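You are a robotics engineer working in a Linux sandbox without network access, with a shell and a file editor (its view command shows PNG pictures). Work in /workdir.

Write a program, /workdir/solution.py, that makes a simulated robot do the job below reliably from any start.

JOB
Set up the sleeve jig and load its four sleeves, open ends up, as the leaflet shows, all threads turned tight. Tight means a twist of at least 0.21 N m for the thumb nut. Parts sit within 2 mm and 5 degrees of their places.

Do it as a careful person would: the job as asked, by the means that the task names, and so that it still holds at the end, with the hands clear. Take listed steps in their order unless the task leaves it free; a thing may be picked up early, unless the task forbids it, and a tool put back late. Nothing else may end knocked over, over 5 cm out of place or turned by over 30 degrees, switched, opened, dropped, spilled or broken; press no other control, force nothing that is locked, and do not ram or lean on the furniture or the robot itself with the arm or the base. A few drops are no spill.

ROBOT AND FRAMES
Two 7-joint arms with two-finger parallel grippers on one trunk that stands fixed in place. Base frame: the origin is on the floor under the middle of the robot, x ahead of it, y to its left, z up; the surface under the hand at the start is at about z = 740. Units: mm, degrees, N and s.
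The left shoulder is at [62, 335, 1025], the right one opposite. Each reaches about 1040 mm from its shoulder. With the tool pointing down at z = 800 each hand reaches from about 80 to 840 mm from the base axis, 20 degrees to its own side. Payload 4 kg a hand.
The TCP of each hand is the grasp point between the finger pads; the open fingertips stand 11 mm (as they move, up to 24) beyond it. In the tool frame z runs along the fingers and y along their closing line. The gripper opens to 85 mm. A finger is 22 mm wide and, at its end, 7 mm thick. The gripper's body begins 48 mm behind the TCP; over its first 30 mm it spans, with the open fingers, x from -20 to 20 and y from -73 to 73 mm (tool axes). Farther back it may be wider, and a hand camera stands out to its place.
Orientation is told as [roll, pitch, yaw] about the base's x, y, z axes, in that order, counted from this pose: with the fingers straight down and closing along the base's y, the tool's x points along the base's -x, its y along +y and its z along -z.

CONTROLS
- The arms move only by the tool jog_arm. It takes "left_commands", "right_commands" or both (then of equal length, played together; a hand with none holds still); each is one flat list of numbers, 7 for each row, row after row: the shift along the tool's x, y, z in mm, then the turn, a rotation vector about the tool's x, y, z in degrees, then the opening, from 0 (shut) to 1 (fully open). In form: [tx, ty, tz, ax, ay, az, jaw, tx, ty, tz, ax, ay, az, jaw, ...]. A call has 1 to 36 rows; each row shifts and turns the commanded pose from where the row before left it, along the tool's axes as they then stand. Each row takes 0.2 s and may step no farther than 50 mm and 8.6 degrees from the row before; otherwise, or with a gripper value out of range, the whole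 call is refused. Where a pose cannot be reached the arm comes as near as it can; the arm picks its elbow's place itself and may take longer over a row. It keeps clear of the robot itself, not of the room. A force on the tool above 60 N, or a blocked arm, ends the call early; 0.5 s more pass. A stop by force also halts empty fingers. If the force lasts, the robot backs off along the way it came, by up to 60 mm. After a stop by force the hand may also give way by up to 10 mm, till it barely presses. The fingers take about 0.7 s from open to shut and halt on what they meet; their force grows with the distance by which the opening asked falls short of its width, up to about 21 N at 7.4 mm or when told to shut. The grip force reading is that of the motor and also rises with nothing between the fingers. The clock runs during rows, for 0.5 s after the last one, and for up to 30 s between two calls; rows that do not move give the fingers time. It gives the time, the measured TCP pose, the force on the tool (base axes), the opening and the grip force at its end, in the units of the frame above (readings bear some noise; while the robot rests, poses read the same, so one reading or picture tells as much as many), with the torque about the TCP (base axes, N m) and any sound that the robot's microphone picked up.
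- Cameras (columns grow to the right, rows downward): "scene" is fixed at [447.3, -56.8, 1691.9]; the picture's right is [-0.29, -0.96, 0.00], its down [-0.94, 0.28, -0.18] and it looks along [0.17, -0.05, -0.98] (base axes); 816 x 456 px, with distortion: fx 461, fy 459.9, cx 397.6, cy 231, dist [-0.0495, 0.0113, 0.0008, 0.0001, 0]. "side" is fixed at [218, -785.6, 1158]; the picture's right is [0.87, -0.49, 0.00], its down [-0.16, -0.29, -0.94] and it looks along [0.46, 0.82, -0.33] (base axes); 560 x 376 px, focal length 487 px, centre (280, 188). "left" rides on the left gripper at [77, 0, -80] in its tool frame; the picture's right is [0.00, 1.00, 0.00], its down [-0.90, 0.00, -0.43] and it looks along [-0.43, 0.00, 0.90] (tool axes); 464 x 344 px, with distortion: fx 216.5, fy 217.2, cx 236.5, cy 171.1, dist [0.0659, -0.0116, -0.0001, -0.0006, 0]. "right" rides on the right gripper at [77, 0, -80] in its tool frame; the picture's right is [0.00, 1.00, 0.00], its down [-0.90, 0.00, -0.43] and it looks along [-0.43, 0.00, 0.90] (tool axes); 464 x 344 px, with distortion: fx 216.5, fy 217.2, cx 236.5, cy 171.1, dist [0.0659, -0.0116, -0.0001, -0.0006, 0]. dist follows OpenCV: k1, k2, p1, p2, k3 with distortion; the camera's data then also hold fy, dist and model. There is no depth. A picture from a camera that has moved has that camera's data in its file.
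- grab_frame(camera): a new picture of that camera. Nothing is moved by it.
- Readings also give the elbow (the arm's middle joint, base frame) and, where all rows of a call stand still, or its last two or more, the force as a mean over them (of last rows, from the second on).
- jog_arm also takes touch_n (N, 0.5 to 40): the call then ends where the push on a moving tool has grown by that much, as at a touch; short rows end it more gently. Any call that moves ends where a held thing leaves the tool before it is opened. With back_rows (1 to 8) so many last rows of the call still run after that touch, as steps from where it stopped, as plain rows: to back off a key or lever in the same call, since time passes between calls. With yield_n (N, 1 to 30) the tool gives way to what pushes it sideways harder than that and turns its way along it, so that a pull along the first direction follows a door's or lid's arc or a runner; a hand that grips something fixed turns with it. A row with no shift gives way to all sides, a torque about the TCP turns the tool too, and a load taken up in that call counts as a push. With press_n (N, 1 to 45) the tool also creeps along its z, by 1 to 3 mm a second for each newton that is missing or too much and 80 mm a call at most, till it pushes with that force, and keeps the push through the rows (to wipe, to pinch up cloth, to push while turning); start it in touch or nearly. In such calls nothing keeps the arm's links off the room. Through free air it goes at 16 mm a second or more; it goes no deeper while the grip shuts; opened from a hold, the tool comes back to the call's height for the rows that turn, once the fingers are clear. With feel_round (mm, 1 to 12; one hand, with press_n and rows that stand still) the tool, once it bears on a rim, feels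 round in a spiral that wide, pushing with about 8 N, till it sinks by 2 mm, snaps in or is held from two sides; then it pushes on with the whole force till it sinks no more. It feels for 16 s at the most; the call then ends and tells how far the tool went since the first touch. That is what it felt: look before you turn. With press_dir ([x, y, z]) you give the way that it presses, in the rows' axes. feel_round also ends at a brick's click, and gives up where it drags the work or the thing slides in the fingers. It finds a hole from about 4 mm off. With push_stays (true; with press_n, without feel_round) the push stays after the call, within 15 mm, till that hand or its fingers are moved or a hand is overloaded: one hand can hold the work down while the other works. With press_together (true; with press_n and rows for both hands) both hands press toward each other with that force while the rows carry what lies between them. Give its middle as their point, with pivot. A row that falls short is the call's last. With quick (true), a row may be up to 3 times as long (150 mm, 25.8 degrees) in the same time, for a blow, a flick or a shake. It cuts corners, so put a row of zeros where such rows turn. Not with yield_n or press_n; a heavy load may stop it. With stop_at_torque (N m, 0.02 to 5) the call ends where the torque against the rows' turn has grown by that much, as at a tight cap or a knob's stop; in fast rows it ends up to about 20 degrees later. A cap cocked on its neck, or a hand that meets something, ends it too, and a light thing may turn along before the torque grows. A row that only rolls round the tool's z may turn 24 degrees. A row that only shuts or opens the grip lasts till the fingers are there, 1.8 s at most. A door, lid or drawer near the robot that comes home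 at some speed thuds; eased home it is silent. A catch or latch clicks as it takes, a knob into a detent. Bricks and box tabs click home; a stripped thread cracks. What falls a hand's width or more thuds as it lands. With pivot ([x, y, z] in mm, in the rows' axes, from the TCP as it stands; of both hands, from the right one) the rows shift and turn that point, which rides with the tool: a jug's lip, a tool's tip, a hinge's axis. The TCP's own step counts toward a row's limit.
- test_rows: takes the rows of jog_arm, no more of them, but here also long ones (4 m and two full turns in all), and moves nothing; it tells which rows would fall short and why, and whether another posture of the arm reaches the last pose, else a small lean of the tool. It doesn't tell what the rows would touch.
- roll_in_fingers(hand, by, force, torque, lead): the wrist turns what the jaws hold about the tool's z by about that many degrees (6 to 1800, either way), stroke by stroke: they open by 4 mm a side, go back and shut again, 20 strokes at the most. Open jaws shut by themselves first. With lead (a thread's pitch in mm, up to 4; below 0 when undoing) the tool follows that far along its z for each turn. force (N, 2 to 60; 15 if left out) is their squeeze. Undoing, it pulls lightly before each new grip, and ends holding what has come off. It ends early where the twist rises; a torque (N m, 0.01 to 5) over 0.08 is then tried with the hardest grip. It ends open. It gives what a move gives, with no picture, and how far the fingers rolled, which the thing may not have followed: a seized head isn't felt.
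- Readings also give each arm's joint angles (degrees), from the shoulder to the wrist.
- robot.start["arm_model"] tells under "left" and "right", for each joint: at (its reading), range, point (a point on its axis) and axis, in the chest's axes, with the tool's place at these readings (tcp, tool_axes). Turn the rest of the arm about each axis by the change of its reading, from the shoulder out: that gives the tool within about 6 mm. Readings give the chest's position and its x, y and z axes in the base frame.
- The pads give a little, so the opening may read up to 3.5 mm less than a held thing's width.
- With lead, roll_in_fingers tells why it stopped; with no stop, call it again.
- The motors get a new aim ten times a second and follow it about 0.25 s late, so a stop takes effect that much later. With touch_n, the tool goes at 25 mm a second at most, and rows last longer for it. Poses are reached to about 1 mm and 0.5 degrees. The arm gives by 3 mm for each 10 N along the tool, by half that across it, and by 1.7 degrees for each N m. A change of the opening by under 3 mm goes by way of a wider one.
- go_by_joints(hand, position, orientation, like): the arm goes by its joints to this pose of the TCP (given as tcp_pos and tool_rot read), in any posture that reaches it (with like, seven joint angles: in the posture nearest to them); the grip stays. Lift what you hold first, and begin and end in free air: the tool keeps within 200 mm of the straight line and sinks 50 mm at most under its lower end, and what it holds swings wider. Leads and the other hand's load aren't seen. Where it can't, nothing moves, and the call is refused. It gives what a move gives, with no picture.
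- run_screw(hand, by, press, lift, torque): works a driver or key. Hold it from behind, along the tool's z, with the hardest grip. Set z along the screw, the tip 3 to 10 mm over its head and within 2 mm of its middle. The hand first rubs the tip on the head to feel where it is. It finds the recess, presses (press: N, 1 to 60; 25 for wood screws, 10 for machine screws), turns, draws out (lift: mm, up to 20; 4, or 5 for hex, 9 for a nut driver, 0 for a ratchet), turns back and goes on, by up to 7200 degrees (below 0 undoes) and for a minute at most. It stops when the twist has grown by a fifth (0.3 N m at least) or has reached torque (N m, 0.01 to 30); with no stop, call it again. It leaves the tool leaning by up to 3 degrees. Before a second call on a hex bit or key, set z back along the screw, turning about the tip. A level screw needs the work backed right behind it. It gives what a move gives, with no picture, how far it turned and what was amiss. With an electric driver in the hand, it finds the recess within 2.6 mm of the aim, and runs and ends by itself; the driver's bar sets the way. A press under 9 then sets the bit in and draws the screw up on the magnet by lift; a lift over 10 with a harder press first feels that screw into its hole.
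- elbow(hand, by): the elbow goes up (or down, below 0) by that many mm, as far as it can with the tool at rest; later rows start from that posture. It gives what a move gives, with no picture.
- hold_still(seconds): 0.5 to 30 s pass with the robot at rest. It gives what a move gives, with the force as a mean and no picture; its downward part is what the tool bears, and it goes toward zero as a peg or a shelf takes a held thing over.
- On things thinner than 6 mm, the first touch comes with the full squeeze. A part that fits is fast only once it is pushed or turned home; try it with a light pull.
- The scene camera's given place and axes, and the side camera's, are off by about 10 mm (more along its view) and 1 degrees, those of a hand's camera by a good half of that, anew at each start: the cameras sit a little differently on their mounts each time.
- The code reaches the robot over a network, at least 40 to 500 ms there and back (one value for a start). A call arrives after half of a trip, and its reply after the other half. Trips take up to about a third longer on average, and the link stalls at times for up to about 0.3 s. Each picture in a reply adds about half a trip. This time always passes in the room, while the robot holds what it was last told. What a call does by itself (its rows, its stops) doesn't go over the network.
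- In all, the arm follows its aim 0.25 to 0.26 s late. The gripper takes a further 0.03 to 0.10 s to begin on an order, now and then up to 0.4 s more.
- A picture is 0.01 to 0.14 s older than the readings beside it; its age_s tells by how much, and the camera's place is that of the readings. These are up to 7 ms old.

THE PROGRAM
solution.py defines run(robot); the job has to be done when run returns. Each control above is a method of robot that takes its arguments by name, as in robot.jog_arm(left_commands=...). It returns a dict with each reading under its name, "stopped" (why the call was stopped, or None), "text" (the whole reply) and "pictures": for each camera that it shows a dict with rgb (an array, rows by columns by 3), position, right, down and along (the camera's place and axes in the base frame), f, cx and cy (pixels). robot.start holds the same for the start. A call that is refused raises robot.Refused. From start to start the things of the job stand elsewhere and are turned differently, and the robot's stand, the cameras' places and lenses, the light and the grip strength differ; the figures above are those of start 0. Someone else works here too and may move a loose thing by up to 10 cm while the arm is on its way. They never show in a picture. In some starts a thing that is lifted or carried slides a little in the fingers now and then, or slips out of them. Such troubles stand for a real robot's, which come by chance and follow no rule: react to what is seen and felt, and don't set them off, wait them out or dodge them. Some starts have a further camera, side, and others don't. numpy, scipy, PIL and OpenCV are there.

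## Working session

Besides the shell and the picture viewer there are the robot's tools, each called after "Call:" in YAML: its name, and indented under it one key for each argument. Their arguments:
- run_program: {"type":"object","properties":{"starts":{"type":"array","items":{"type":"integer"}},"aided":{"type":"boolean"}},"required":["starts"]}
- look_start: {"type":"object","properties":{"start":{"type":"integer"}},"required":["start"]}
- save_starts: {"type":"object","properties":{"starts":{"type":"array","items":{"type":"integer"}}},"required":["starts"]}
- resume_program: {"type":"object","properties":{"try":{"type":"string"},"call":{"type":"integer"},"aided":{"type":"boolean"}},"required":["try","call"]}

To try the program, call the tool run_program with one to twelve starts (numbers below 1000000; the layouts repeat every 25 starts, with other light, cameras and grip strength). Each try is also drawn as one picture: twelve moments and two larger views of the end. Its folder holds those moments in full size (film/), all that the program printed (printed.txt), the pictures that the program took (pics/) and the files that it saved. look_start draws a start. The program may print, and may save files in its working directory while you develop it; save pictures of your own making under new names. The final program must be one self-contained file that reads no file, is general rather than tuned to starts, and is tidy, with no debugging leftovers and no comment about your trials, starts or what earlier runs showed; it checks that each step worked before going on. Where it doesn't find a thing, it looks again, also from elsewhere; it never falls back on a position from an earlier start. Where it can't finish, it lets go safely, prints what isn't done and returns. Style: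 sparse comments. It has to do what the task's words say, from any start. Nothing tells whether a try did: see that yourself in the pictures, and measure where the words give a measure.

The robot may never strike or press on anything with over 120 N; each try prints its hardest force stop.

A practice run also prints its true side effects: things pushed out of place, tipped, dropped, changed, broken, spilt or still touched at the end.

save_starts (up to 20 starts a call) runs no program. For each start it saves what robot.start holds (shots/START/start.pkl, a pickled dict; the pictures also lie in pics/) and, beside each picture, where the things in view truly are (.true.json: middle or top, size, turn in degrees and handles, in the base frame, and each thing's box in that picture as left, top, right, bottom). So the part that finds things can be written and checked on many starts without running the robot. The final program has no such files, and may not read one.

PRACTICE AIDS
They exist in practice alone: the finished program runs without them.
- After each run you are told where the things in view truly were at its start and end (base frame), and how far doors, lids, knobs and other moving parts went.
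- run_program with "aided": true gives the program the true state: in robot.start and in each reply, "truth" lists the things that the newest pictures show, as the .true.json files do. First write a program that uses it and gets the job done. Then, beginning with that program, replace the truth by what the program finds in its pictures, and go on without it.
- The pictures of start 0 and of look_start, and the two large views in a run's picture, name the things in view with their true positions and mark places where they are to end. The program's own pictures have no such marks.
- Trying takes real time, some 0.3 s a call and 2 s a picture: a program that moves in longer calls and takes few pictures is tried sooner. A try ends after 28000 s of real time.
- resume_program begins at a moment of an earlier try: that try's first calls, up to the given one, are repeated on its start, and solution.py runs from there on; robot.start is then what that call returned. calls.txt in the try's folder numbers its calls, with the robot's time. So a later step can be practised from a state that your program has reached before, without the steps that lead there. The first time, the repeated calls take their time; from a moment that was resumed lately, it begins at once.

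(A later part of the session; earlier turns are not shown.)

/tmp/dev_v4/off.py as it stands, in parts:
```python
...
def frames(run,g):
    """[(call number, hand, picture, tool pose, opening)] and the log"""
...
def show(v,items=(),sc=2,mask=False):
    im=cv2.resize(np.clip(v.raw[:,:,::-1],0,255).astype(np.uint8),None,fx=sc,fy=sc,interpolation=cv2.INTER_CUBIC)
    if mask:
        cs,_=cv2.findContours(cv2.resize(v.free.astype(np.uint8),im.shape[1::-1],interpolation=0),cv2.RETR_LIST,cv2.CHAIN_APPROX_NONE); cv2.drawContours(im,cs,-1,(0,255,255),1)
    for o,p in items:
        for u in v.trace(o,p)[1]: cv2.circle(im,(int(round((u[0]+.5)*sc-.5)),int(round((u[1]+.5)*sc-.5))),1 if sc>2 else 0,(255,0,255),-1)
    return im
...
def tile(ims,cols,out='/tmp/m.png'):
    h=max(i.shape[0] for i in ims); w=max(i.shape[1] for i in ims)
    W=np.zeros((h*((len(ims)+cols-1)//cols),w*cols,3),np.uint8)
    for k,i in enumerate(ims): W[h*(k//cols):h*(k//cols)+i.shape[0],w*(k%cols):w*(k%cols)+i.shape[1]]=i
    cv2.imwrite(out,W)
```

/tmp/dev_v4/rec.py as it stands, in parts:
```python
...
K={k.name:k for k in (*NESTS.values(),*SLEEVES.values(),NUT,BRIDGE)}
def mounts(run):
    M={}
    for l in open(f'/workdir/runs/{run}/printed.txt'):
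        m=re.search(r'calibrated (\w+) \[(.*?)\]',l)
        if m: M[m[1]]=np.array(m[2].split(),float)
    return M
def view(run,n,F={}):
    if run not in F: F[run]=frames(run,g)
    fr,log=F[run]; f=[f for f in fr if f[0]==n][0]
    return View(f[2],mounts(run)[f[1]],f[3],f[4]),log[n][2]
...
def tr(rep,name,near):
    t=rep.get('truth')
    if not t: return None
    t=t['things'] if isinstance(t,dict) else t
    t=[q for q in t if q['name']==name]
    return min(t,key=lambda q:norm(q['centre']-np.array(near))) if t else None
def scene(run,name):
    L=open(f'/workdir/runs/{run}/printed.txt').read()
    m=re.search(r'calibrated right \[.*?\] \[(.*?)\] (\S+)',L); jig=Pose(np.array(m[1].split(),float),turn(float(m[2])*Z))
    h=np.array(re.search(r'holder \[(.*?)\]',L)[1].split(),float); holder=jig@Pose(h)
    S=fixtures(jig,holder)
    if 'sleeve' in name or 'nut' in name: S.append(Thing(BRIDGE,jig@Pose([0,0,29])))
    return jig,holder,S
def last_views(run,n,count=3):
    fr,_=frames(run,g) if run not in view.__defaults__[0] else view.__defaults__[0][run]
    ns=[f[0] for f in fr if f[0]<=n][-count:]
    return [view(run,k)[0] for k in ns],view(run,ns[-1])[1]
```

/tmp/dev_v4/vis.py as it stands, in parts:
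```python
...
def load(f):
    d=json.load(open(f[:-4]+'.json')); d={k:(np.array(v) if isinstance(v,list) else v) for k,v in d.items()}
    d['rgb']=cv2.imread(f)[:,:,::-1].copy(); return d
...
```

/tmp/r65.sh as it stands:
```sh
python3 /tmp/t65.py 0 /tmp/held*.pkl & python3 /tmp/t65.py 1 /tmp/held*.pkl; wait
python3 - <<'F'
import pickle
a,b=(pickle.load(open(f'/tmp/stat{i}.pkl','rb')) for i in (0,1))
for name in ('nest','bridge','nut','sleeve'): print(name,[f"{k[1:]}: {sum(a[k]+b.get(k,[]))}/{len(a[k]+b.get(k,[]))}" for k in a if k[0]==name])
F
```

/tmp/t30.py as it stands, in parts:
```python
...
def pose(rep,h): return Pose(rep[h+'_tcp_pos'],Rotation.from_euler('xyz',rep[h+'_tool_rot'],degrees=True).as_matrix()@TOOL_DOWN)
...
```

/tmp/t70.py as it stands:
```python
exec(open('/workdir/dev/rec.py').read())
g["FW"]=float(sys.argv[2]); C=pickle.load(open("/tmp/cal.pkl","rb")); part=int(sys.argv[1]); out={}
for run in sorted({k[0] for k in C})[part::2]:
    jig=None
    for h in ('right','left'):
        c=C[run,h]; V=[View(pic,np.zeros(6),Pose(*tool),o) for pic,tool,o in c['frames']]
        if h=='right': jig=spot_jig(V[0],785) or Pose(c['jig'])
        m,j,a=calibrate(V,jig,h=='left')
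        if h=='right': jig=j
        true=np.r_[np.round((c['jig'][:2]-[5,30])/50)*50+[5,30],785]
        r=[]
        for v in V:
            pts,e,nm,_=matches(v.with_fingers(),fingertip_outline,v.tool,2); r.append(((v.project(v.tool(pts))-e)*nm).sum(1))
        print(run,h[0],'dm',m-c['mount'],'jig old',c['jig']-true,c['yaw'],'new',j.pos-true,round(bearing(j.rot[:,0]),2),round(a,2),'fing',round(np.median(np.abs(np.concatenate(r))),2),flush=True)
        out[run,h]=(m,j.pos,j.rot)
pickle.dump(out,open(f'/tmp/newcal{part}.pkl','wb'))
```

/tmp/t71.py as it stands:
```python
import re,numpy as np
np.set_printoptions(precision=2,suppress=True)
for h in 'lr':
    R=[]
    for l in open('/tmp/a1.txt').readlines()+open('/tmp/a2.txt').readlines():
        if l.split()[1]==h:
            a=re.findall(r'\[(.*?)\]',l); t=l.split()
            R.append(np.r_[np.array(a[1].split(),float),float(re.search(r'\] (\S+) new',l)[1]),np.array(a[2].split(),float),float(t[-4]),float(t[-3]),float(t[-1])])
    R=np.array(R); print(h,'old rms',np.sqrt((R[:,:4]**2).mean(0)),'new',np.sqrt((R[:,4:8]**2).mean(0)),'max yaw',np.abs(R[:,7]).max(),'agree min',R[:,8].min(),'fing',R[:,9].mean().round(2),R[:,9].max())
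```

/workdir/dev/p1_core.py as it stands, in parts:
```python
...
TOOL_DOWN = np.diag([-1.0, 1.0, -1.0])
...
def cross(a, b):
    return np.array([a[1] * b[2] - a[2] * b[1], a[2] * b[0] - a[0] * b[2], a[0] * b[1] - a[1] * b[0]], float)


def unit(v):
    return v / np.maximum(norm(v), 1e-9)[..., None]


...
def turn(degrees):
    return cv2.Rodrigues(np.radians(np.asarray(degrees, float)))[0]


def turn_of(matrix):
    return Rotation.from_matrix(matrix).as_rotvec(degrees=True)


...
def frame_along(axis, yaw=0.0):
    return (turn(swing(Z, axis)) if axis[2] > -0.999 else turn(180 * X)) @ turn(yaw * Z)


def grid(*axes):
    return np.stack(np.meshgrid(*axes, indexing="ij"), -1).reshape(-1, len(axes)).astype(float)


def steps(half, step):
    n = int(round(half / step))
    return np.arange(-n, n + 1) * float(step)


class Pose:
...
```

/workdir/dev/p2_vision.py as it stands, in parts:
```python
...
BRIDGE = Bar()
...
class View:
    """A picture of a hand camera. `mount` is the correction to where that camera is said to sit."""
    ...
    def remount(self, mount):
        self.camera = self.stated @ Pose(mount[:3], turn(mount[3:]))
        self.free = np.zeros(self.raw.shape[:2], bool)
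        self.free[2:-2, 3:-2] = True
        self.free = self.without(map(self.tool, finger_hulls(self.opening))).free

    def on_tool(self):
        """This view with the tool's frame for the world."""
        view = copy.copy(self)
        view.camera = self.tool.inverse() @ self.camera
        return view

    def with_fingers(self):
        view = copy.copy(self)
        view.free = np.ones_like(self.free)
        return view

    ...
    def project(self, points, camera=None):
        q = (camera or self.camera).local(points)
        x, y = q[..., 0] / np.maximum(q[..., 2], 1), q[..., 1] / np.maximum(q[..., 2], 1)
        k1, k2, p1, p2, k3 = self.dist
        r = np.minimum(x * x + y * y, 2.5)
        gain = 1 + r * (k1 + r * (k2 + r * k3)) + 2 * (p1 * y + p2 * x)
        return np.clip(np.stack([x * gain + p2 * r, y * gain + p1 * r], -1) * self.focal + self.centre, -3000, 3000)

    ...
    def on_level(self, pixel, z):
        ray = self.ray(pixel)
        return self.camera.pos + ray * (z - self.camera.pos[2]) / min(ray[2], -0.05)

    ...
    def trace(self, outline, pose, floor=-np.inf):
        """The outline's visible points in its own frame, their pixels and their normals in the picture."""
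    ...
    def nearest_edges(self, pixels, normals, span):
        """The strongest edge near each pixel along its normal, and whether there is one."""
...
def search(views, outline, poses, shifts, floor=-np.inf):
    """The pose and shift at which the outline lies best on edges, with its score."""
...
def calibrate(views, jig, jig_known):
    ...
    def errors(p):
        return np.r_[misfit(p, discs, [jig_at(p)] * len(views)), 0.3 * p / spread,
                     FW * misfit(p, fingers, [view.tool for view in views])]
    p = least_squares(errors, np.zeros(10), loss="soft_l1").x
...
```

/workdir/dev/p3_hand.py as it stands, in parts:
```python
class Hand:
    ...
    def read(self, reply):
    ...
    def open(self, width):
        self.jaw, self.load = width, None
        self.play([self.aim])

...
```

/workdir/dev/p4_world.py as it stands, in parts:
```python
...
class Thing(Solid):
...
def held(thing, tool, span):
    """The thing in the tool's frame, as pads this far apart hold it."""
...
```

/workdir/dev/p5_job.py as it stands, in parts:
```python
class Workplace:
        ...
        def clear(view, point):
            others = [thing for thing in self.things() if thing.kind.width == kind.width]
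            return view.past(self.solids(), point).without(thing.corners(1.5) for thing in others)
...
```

```bash
cd /workdir; sed -i 's/FW \* misfit/0.45 * misfit/' dev/p2_vision.py; python3 /tmp/t70.py 0 1 > /tmp/a1.txt & python3 /tmp/t70.py 1 1 > /tmp/a2.txt; wait; python3 /tmp/t71.py
cat > /tmp/t72.py <<'E'
"""examine + held offsets, old against new mounts"""
exec(open('/workdir/dev/rec.py').read())
N={**pickle.load(open('/tmp/newcal0.pkl','rb')),**pickle.load(open('/tmp/newcal1.pkl','rb'))}
cases=[]; E={'left':[],'right':[]}
for run in sys.argv[2:]:
  fr,log=frames(run,g); last=None; first=False
  def pose_of(rep,h): return Pose(rep[h+'_tcp_pos'],Rotation.from_euler('xyz',rep[h+'_tool_rot'],degrees=True).as_matrix()@TOOL_DOWN)
  for l in open(f'/workdir/runs/{run}/printed.txt'):
    m=re.match(r'\[(\d+) \d+\] examined (.*?) \[(.*?)\] \[(.*?)\].*?tilt (\d+) yaw (\S+)',l)
    if m: last=m; first=True
    m=re.match(r'\[(\d+) \d+\] held (.*?) \[',l)
    if not m or not first or last[2]!=m[2]: continue
    first=False
    n,name=int(m[1]),m[2]; k=K[name]; V,rep=last_views(run,n,2); h=log[n][1]['camera']
    q=tr(rep,name,V[1].tool.pos)
    shut=next(i for i in range(int(last[1]),n) if h+'_commands' in log[i][1] and log[i][1][h+'_commands'][6]==0)
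    ax=unit(np.array(last[4].split(),float)); p=Pose(np.array(last[3].split(),float),frame_along(ax))
    if k is BRIDGE: p=Pose(p.pos,turn((float(last[6])+90)*Z))
    ev=view(run,int(last[1]))[0]; px=ev.project(p.pos); ev.remount(N[run,h][0])
    if 'sleeve' not in name: p=Pose(ev.on_level(px,p.pos[2]+785-scene(run,'x')[0].pos[2]),p.rot)
    tool=pose_of(log[shut][2],h); load=held(Thing(k,p),tool,log[shut][2][h+'_opening'])
    if k.width>20 and k is not BRIDGE and q and abs(q['centre'][2]-V[1].tool(load.pose.pos)[2])<3:
        row=[]
        for mount,ld in ((mounts(run)[h],held(Thing(k,Pose(np.array(last[3].split(),float),p.rot)),tool,20)),(N[run,h][0],load)):
            for v in V: v.remount(mount)
            W=[v.on_tool() for v in V]; side=unit(cross(Y,ld.pose.pos-W[0].camera.pos))
            _,f=search(W,k.outline,[ld.pose],grid(steps(4,.5),steps(4,.5))@np.array([side,Y]))
            row+=[(f.pos-ld.pose.pos)@side,f.pos[1]]
        E[h].append(row)
    for v in V: v.remount(N[run,h][0]); v.colours=None; v.light=None
    cases.append((run,n,name,[dict(v.__dict__,stated=(v.stated.pos,v.stated.rot),camera=(v.camera.pos,v.camera.rot),tool=(v.tool.pos,v.tool.rot)) for v in V],(load.pose.pos,load.pose.rot),q))
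  view.__defaults__[0].clear()
pickle.dump(cases,open(sys.argv[1],'wb'))
for h,e in E.items(): e=np.array(e); print(h,len(e),'mean',e.mean(0),'sd',e.std(0),'max',np.abs(e).max(0))
E
python3 /tmp/t72.py /tmp/held1.pkl $(ls runs | grep -E '^01[34]'); sh /tmp/r65.sh
```

```text
l old rms [1.02 0.96 0.7  0.08] new [1.   0.92 0.59 0.1 ] max yaw 0.16 agree min 0.66 fing 0.62 1.02
r old rms [0.48 0.47 0.37 0.09] new [0.47 0.48 0.2  0.12] max yaw 0.32 agree min 0.59 fing 0.44 0.64
left 46 mean [-0.03  0.25 -0.08  0.11] sd [0.75 0.77 0.7  0.77] max [3.5 2.  3.  2.5]
right 42 mean [-0.23  0.13 -0.3   0.01] sd [0.47 0.45 0.46 0.35] max [1. 1. 1. 1.]
FALSE 013_start49 124 guide bridge true off [-0.44 -0.89 -0.78] 1 got [ 0.31  0.49 -0.89] 5.0 [0.3  0.61]
REAL 014_start36 169 thumb nut true off [-0.93 -0.76 -9.8 ] 6 got [ 0.06  0.16 -8.97] 4.4 [0.15 0.52]
FALSE 014_start38 72 red nest true off [ 1.66 -0.95  0.5 ] 1 got [ 0.25 -0.27 -6.02] 1.6 [0.38 0.66]
REAL 014_start36 240 thumb nut true off [-0.06 -0.39 -9.09] 0 got [-0.31 -0.22 -7.94] 4.2 [0.32 0.71]
nest ['(0, 0): 1/64', '(5, 0): 11/64', '(8, 4): 13/64', '(4, -6): 17/64', '(0, 8): 58/64']
bridge ['(0, 0): 1/13', '(5, 0): 4/13', '(8, 4): 2/13', '(4, -6): 6/13', '(0, 8): 4/13']
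nut ['(0, 0): 0/24', '(5, 0): 11/24', '(8, 4): 10/24', '(4, -6): 13/24', '(0, 8): 21/24']
sleeve ['(0, 0): 0/45', '(5, 0): 19/45', '(8, 4): 21/45', '(4, -6): 16/45', '(0, 8): 20/45']
```

```bash
cd /workdir; cat > /tmp/t73.py <<'E'
exec(open('/workdir/dev/rec.py').read())
C=pickle.load(open('/tmp/cal.pkl','rb')); N={**pickle.load(open('/tmp/newcal0.pkl','rb')),**pickle.load(open('/tmp/newcal1.pkl','rb'))}
ims=[]
for key in sorted(C):
    c=C[key]; R=[]
    for pic,tool,o in c['frames']:
        v=View(pic,N[key][0],Pose(*tool),o).with_fingers()
        pts,px,nm=v.trace(fingertip_outline,v.tool); e,f=v.nearest_edges(px,nm,5); R.append(np.where(f,((e-px)*nm).sum(1),np.nan))
        if key in [('014_start38','left'),('014_start36','left')]:
            im=show(v,[(fingertip_outline,v.tool)],sc=3); ims.append(np.hstack([im[190*3:290*3,100*3:170*3],im[190*3:290*3,300*3:370*3]]))
    R=np.array(R)
    if key[1]=='left': print(key,np.array([np.nanmedian(x) for x in np.split(R,[5,10,18,26,36],axis=1)]))
    if key in [('014_start38','left'),('014_start36','left')]:
        for r in R: print('     ',np.array([np.nanmedian(x) for x in np.split(r,[5,10,18,26,36])]))
tile(ims,4)
E
python3 /tmp/t73.py 2>/dev/null
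```

```text
('010_start5', 'left') [ 0.35 -0.83 -0.13  1.13  0.13 -0.17]
('010_start8', 'left') [-0.85  0.05  0.03  0.47 -0.94  0.26]
('011_start16', 'left') [-0.68  0.35 -0.37  0.15  0.57 -0.1 ]
('011_start33', 'left') [-1.68  1.09 -0.72  0.   -1.97  0.94]
('012_start41', 'left') [-1.11  0.63  0.02  0.47 -0.04  0.64]
('012_start58', 'left') [ 0.08 -0.44 -0.13  0.19  0.19 -0.4 ]
('013_start31', 'left') [-1.73  1.3  -0.42  0.16  0.68  1.57]
('013_start43', 'left') [ 0.06  0.04 -1.37  0.04 -0.41 -1.54]
('013_start44', 'left') [ 1.18 -0.96 -0.11 -0.42 -0.42  0.09]
('013_start49', 'left') [-0.06  0.58 -0.71  0.25 -1.18  0.27]
('014_start27', 'left') [-0.76 -0.25  0.39  0.59 -0.31 -0.56]
('014_start28', 'left') [ 0.09  0.24 -0.62  0.24 -0.12  0.12]
('014_start32', 'left') [ 1.02 -1.76  0.25  0.25 -0.22 -0.89]
('014_start34', 'left') [ 0.36 -0.12 -0.05 -0.24 -0.08  0.13]
('014_start36', 'left') [-0.87  0.15  0.39  0.64  0.3   0.96]
      [-0.88 -0.01  0.77  1.48 -0.01  1.17]
      [-2.94  2.08 -2.69 -2.6  -4.4  -1.71]
      [-0.7   0.11  1.28  0.85  0.32  1.16]
      [ 2.48 -3.09 -0.03 -0.03  1.46 -2.14]
('014_start37', 'left') [ 0.74 -0.45 -0.79  0.86  0.68  0.08]
('014_start38', 'left') [ 0.36 -0.09 -0.04  0.07 -0.6  -0.5 ]
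      [ 0.29 -0.09 -2.   -1.56 -1.6  -1.81]
      [ 2.52 -3.7  -0.02  1.28  1.71 -0.62]
      [ 0.39 -0.04 -1.25 -0.1  -0.75 -0.28]
      [ 1.1   2.4   0.57  1.17 -0.48  2.94]
('014_start40', 'left') [-0.1   0.26  1.55  0.19  0.12  0.76]
('014_start42', 'left') [-0.38  0.72  0.14 -0.17 -0.97  0.9 ]
('014_start45', 'left') [-0.59 -0.7  -0.2   0.31  0.44 -0.39]
('014_start46', 'left') [ 0.15  0.25 -1.27  0.32 -0.38  0.13]
('014_start48', 'left') [ 0.09 -0.63 -0.13 -0.11 -0.95  0.16]
```

View /tmp/m.png

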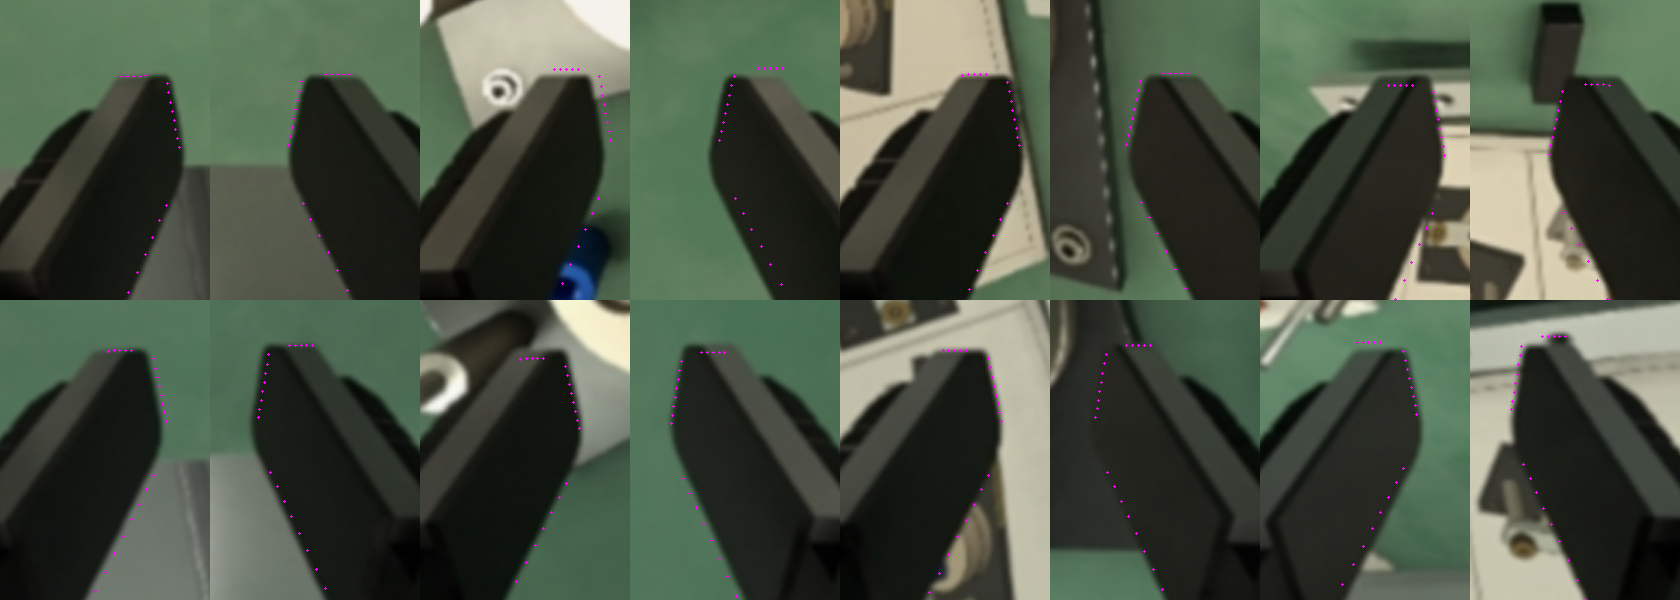

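```bash
cd /workdir; cat > /tmp/t74.py <<'E'
exec(open('/workdir/dev/rec.py').read())
for run in sys.argv[1:]:
    log=pickle.load(open(f'/workdir/runs/{run}/log.pkl','rb')); D={'left':[],'right':[]}
    for name,k,rep in log:
        if 'left_tcp_pos' in rep: last=rep
        if name=='grab_frame':
            h=k['camera']; p=rep['pictures'][h]
            tool=Pose(last[h+'_tcp_pos'],Rotation.from_euler('xyz',last[h+'_tool_rot'],degrees=True).as_matrix()@TOOL_DOWN)
            D[h].append((tool,Pose(p['position'],np.c_[p['right'],p['down'],p['along']]),[a for a in rep if 'tcp' in a]))
    L=open(f'/workdir/runs/{run}/printed.txt').read()
    for h,d in D.items():
        A=np.vstack([np.c_[t.rot,np.eye(3)] for t,c,_ in d]); b=np.concatenate([c.pos-t.pos for t,c,_ in d])
        x=np.linalg.lstsq(A,b,rcond=None)[0]; r=(A@x-b).reshape(-1,3)
        rel=[turn_of((t.rot.T@c.rot)@(d[0][0].rot.T@d[0][1].rot).T) for t,c,_ in d]
        j=np.array(re.findall(r'calibrated %s \[.*?\] \[(.*?)\]'%h,L)[-1].split(),float); true=np.r_[np.round((j[:2]-[5,30])/50)*50+[5,30],785]
        print(run,h,len(d),'eye',x[:3],'base offset',x[3:],'resid sd',r.std(0),'rot sd',np.std(rel,0),'jig err',j-true)
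E
python3 /tmp/t74.py $(ls runs | grep -E '^014')
```

```text
014_start27 left 12 eye [ 76.98  -0.07 -79.77] base offset [-0.38  1.09 -0.16] resid sd [0.15 0.11 0.2 ] rot sd [0.05 0.06 0.03] jig err [-0.7  1.5  0.1]
014_start27 right 109 eye [ 76.9   -0.   -80.02] base offset [0.1  0.43 0.24] resid sd [0.16 0.18 0.17] rot sd [0.06 0.06 0.03] jig err [-0.2  0.6  0.4]
014_start28 left 10 eye [ 76.98   0.08 -79.72] base offset [ 1.13  0.94 -0.23] resid sd [0.11 0.17 0.22] rot sd [0.04 0.04 0.03] jig err [ 1.2  0.9 -0.5]
014_start28 right 47 eye [ 76.9    0.01 -79.72] base offset [0.56 0.12 0.68] resid sd [0.14 0.18 0.22] rot sd [0.04 0.05 0.03] jig err [0.3 0.1 1. ]
014_start32 left 17 eye [ 76.94   0.01 -80.06] base offset [-0.86 -0.69 -0.45] resid sd [0.15 0.2  0.2 ] rot sd [0.07 0.05 0.04] jig err [-1.1 -0.7 -0.5]
014_start32 right 46 eye [ 76.95  -0.   -80.11] base offset [-0.41 -0.08  0.16] resid sd [0.18 0.17 0.2 ] rot sd [0.08 0.07 0.03] jig err [-0.6 -0.3 -0.1]
014_start34 left 25 eye [ 76.88  -0.03 -79.58] base offset [ 0.54 -0.61  0.07] resid sd [0.17 0.13 0.14] rot sd [0.03 0.03 0.02] jig err [ 0.6 -0.3 -0.1]
014_start34 right 37 eye [ 76.91  -0.06 -79.96] base offset [ 0.17 -0.43  0.29] resid sd [0.14 0.19 0.18] rot sd [0.03 0.03 0.03] jig err [ 0.3  0.  -0.2]
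014_start36 left 24 eye [ 76.94   0.03 -79.96] base offset [-1.05  0.91 -0.43] resid sd [0.14 0.12 0.18] rot sd [0.04 0.05 0.03] jig err [-1.4  0.9 -0.8]
014_start36 right 90 eye [ 76.93   0.   -79.88] base offset [-0.22  0.55  0.48] resid sd [0.18 0.16 0.15] rot sd [0.06 0.06 0.03] jig err [-0.6  0.7  0.1]
014_start37 left 18 eye [ 76.81  -0.07 -80.  ] base offset [ 0.03 -0.88 -0.35] resid sd [0.14 0.15 0.14] rot sd [0.04 0.04 0.03] jig err [ 0.5 -1.2 -1.2]
014_start37 right 39 eye [ 77.17  -0.   -79.9 ] base offset [-0.15 -0.42  0.23] resid sd [0.17 0.15 0.14] rot sd [0.07 0.04 0.03] jig err [ 0.2 -0.2 -0.7]
014_start38 left 25 eye [ 76.92   0.02 -79.89] base offset [ 1.4  -0.47 -0.44] resid sd [0.12 0.16 0.18] rot sd [0.03 0.05 0.03] jig err [ 1.7 -0.6 -1.4]
014_start38 right 37 eye [ 76.94  -0.03 -79.78] base offset [ 0.46 -0.39  0.59] resid sd [0.13 0.2  0.13] rot sd [0.04 0.05 0.03] jig err [ 0.3 -0.4  0.8]
014_start40 left 18 eye [ 76.95  -0.   -79.71] base offset [-1.31 -0.3  -0.21] resid sd [0.16 0.11 0.13] rot sd [0.03 0.03 0.03] jig err [-1.6  0.1  0. ]
014_start40 right 57 eye [ 76.93   0.01 -79.91] base offset [-0.53  0.14  0.4 ] resid sd [0.17 0.16 0.15] rot sd [0.05 0.04 0.03] jig err [-0.7  0.4  0.3]
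014_start42 left 16 eye [ 76.86  -0.09 -79.67] base offset [ 0.46  0.92 -0.05] resid sd [0.15 0.17 0.2 ] rot sd [0.03 0.03 0.04] jig err [0.5 1.2 0.2]
014_start42 right 39 eye [ 76.86   0.03 -79.86] base offset [0.39 0.21 0.42] resid sd [0.15 0.18 0.23] rot sd [0.04 0.03 0.03] jig err [0.3 0.4 0.2]
014_start45 left 14 eye [ 76.89   0.01 -80.  ] base offset [-0.27 -1.46 -0.51] resid sd [0.12 0.16 0.14] rot sd [0.07 0.06 0.04] jig err [-0.2 -1.6 -0.4]
014_start45 right 47 eye [ 76.94  -0.05 -79.75] base offset [-0.31 -0.5   0.6 ] resid sd [0.17 0.15 0.16] rot sd [0.07 0.07 0.04] jig err [-0.3 -0.7  0.3]
014_start46 left 19 eye [ 76.89   0.08 -79.75] base offset [ 1.18  0.49 -0.27] resid sd [0.18 0.17 0.26] rot sd [0.06 0.04 0.03] jig err [ 1.6  0.8 -0.9]
014_start46 right 52 eye [ 76.95  -0.02 -79.72] base offset [ 0.56 -0.05  0.62] resid sd [0.21 0.17 0.17] rot sd [0.07 0.04 0.04] jig err [0.8 0.3 0.2]
014_start48 left 97 eye [ 76.91   0.02 -79.87] base offset [-0.92  0.07 -0.19] resid sd [0.17 0.17 0.19] rot sd [0.03 0.04 0.03] jig err [-0.9  0.1 -1.2]
014_start48 right 176 eye [ 76.93  -0.   -79.96] base offset [-0.32  0.18  0.28] resid sd [0.16 0.18 0.19] rot sd [0.04 0.04 0.03] jig err [-0.4  0.2 -0.1]
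```

```bash
cd /workdir && wc -l dev/*.py && cat dev/build.sh && cat dev/p1_core.py
```

```text
    46 dev/base.py
    32 dev/collect.py
    45 dev/exp1.py
    40 dev/inject.py
    11 dev/mont.py
    41 dev/off.py
   132 dev/p1_core.py
   397 dev/p2_vision.py
   208 dev/p3_hand.py
   219 dev/p4_world.py
   112 dev/p4b_find.py
   108 dev/p4c_round.py
   625 dev/p5_job.py
    36 dev/rec.py
    45 dev/vis.py
    43 dev/wrap.py
  2140 total
#!/bin/sh
cd /workdir; cat dev/p1_core.py dev/p2_vision.py dev/p3_hand.py dev/p4_world.py dev/p4b_find.py dev/p4c_round.py dev/p5_job.py dev/wrap.py $@ > solution.py; python3 -m py_compile solution.py; python3 -m pyflakes solution.py 2>/dev/null
"""Sets up the sleeve jig: nests, guide bridge, thumb nuts, then the four sleeves."""
import contextlib
import copy
import functools
import itertools

import cv2
import numpy as np
from scipy.ndimage import map_coordinates
from scipy.optimize import least_squares, minimize
from scipy.spatial.transform import Rotation

X, Y, Z = np.eye(3)
TOOL_DOWN = np.diag([-1.0, 1.0, -1.0])
UPPER_ARM, FOREARM, WRIST_TO_TCP = 420.8, 314.4, 309.5
REACH = 716.0
EASY_POSTURE = [-25.0, 1.0, -5.0, 115.0, 0.0, 64.0, 110.0]
SURFACE = 740.0
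MAX_LEAN = 56.0


class Setback(Exception):
    """A step did not work; looking again may mend it."""


@contextlib.contextmanager
def reported():
    try:
        yield
    except Setback as setback:
        print(setback)


def norm(v):
    return np.linalg.norm(v, axis=-1)


def cross(a, b):
    return np.array([a[1] * b[2] - a[2] * b[1], a[2] * b[0] - a[0] * b[2], a[0] * b[1] - a[1] * b[0]], float)


def unit(v):
    return v / np.maximum(norm(v), 1e-9)[..., None]


def flat(v):
    return np.asarray(v, float) * [1, 1, 0]


def turn(degrees):
    return cv2.Rodrigues(np.radians(np.asarray(degrees, float)))[0]


def turn_of(matrix):
    return Rotation.from_matrix(matrix).as_rotvec(degrees=True)


def angle(a, b):
    return np.degrees(np.arctan2(norm(cross(a, b)), np.dot(a, b)))


def swing(a, b):
    """The smallest rotation that takes direction a to direction b, as a vector."""
    return unit(cross(a, b)) * angle(a, b)


def bearing(v):
    return np.degrees(np.arctan2(v[1], v[0]))


def heading(degrees):
    return turn(degrees * Z)[:, 0]


def frame_along(axis, yaw=0.0):
    return (turn(swing(Z, axis)) if axis[2] > -0.999 else turn(180 * X)) @ turn(yaw * Z)


def grid(*axes):
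    return np.stack(np.meshgrid(*axes, indexing="ij"), -1).reshape(-1, len(axes)).astype(float)


def steps(half, step):
    n = int(round(half / step))
    return np.arange(-n, n + 1) * float(step)


class Pose:
    def __init__(self, pos, rot=np.eye(3)):
        self.pos, self.rot = np.array(pos, float), np.array(rot, float)

    def __call__(self, points):
        return np.asarray(points, float) @ self.rot.T + self.pos

    def __matmul__(self, other):
        return Pose(self(other.pos), self.rot @ other.rot)

    def __add__(self, shift):
        return Pose(self.pos + shift, self.rot)

    def local(self, points):
        return (np.asarray(points, float) - self.pos) @ self.rot

    def inverse(self):
        return Pose(-self.pos @ self.rot, self.rot.T)

    def nudged(self, twist, axes=np.eye(3)):
        return Pose(self.pos + axes @ twist[:3], turn(axes @ twist[3:]) @ self.rot)

    def turned(self, degrees):
        return Pose(self.pos, self.rot @ turn(degrees))

    def levelled(self):
        return Pose(self.pos, turn(bearing(self.rot[:, 0]) * Z))

    @property
    def axis(self):
        return self.rot[:, 2]


def tool_rot(yaw, lean=np.zeros(3)):
    return turn(lean) @ turn(yaw * Z) @ TOOL_DOWN


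def yaw_and_lean(rot):
    lean = swing(-Z, rot[:, 2])
    return bearing(-(turn(-lean) @ rot)[:, 0]), lean


def tip_length(opening):
    """How far the fingertips stand beyond the TCP."""
    return np.interp(opening, [0, 22, 43, 64, 85], [24.0, 23.4, 21.4, 17.4, 11.0])
```

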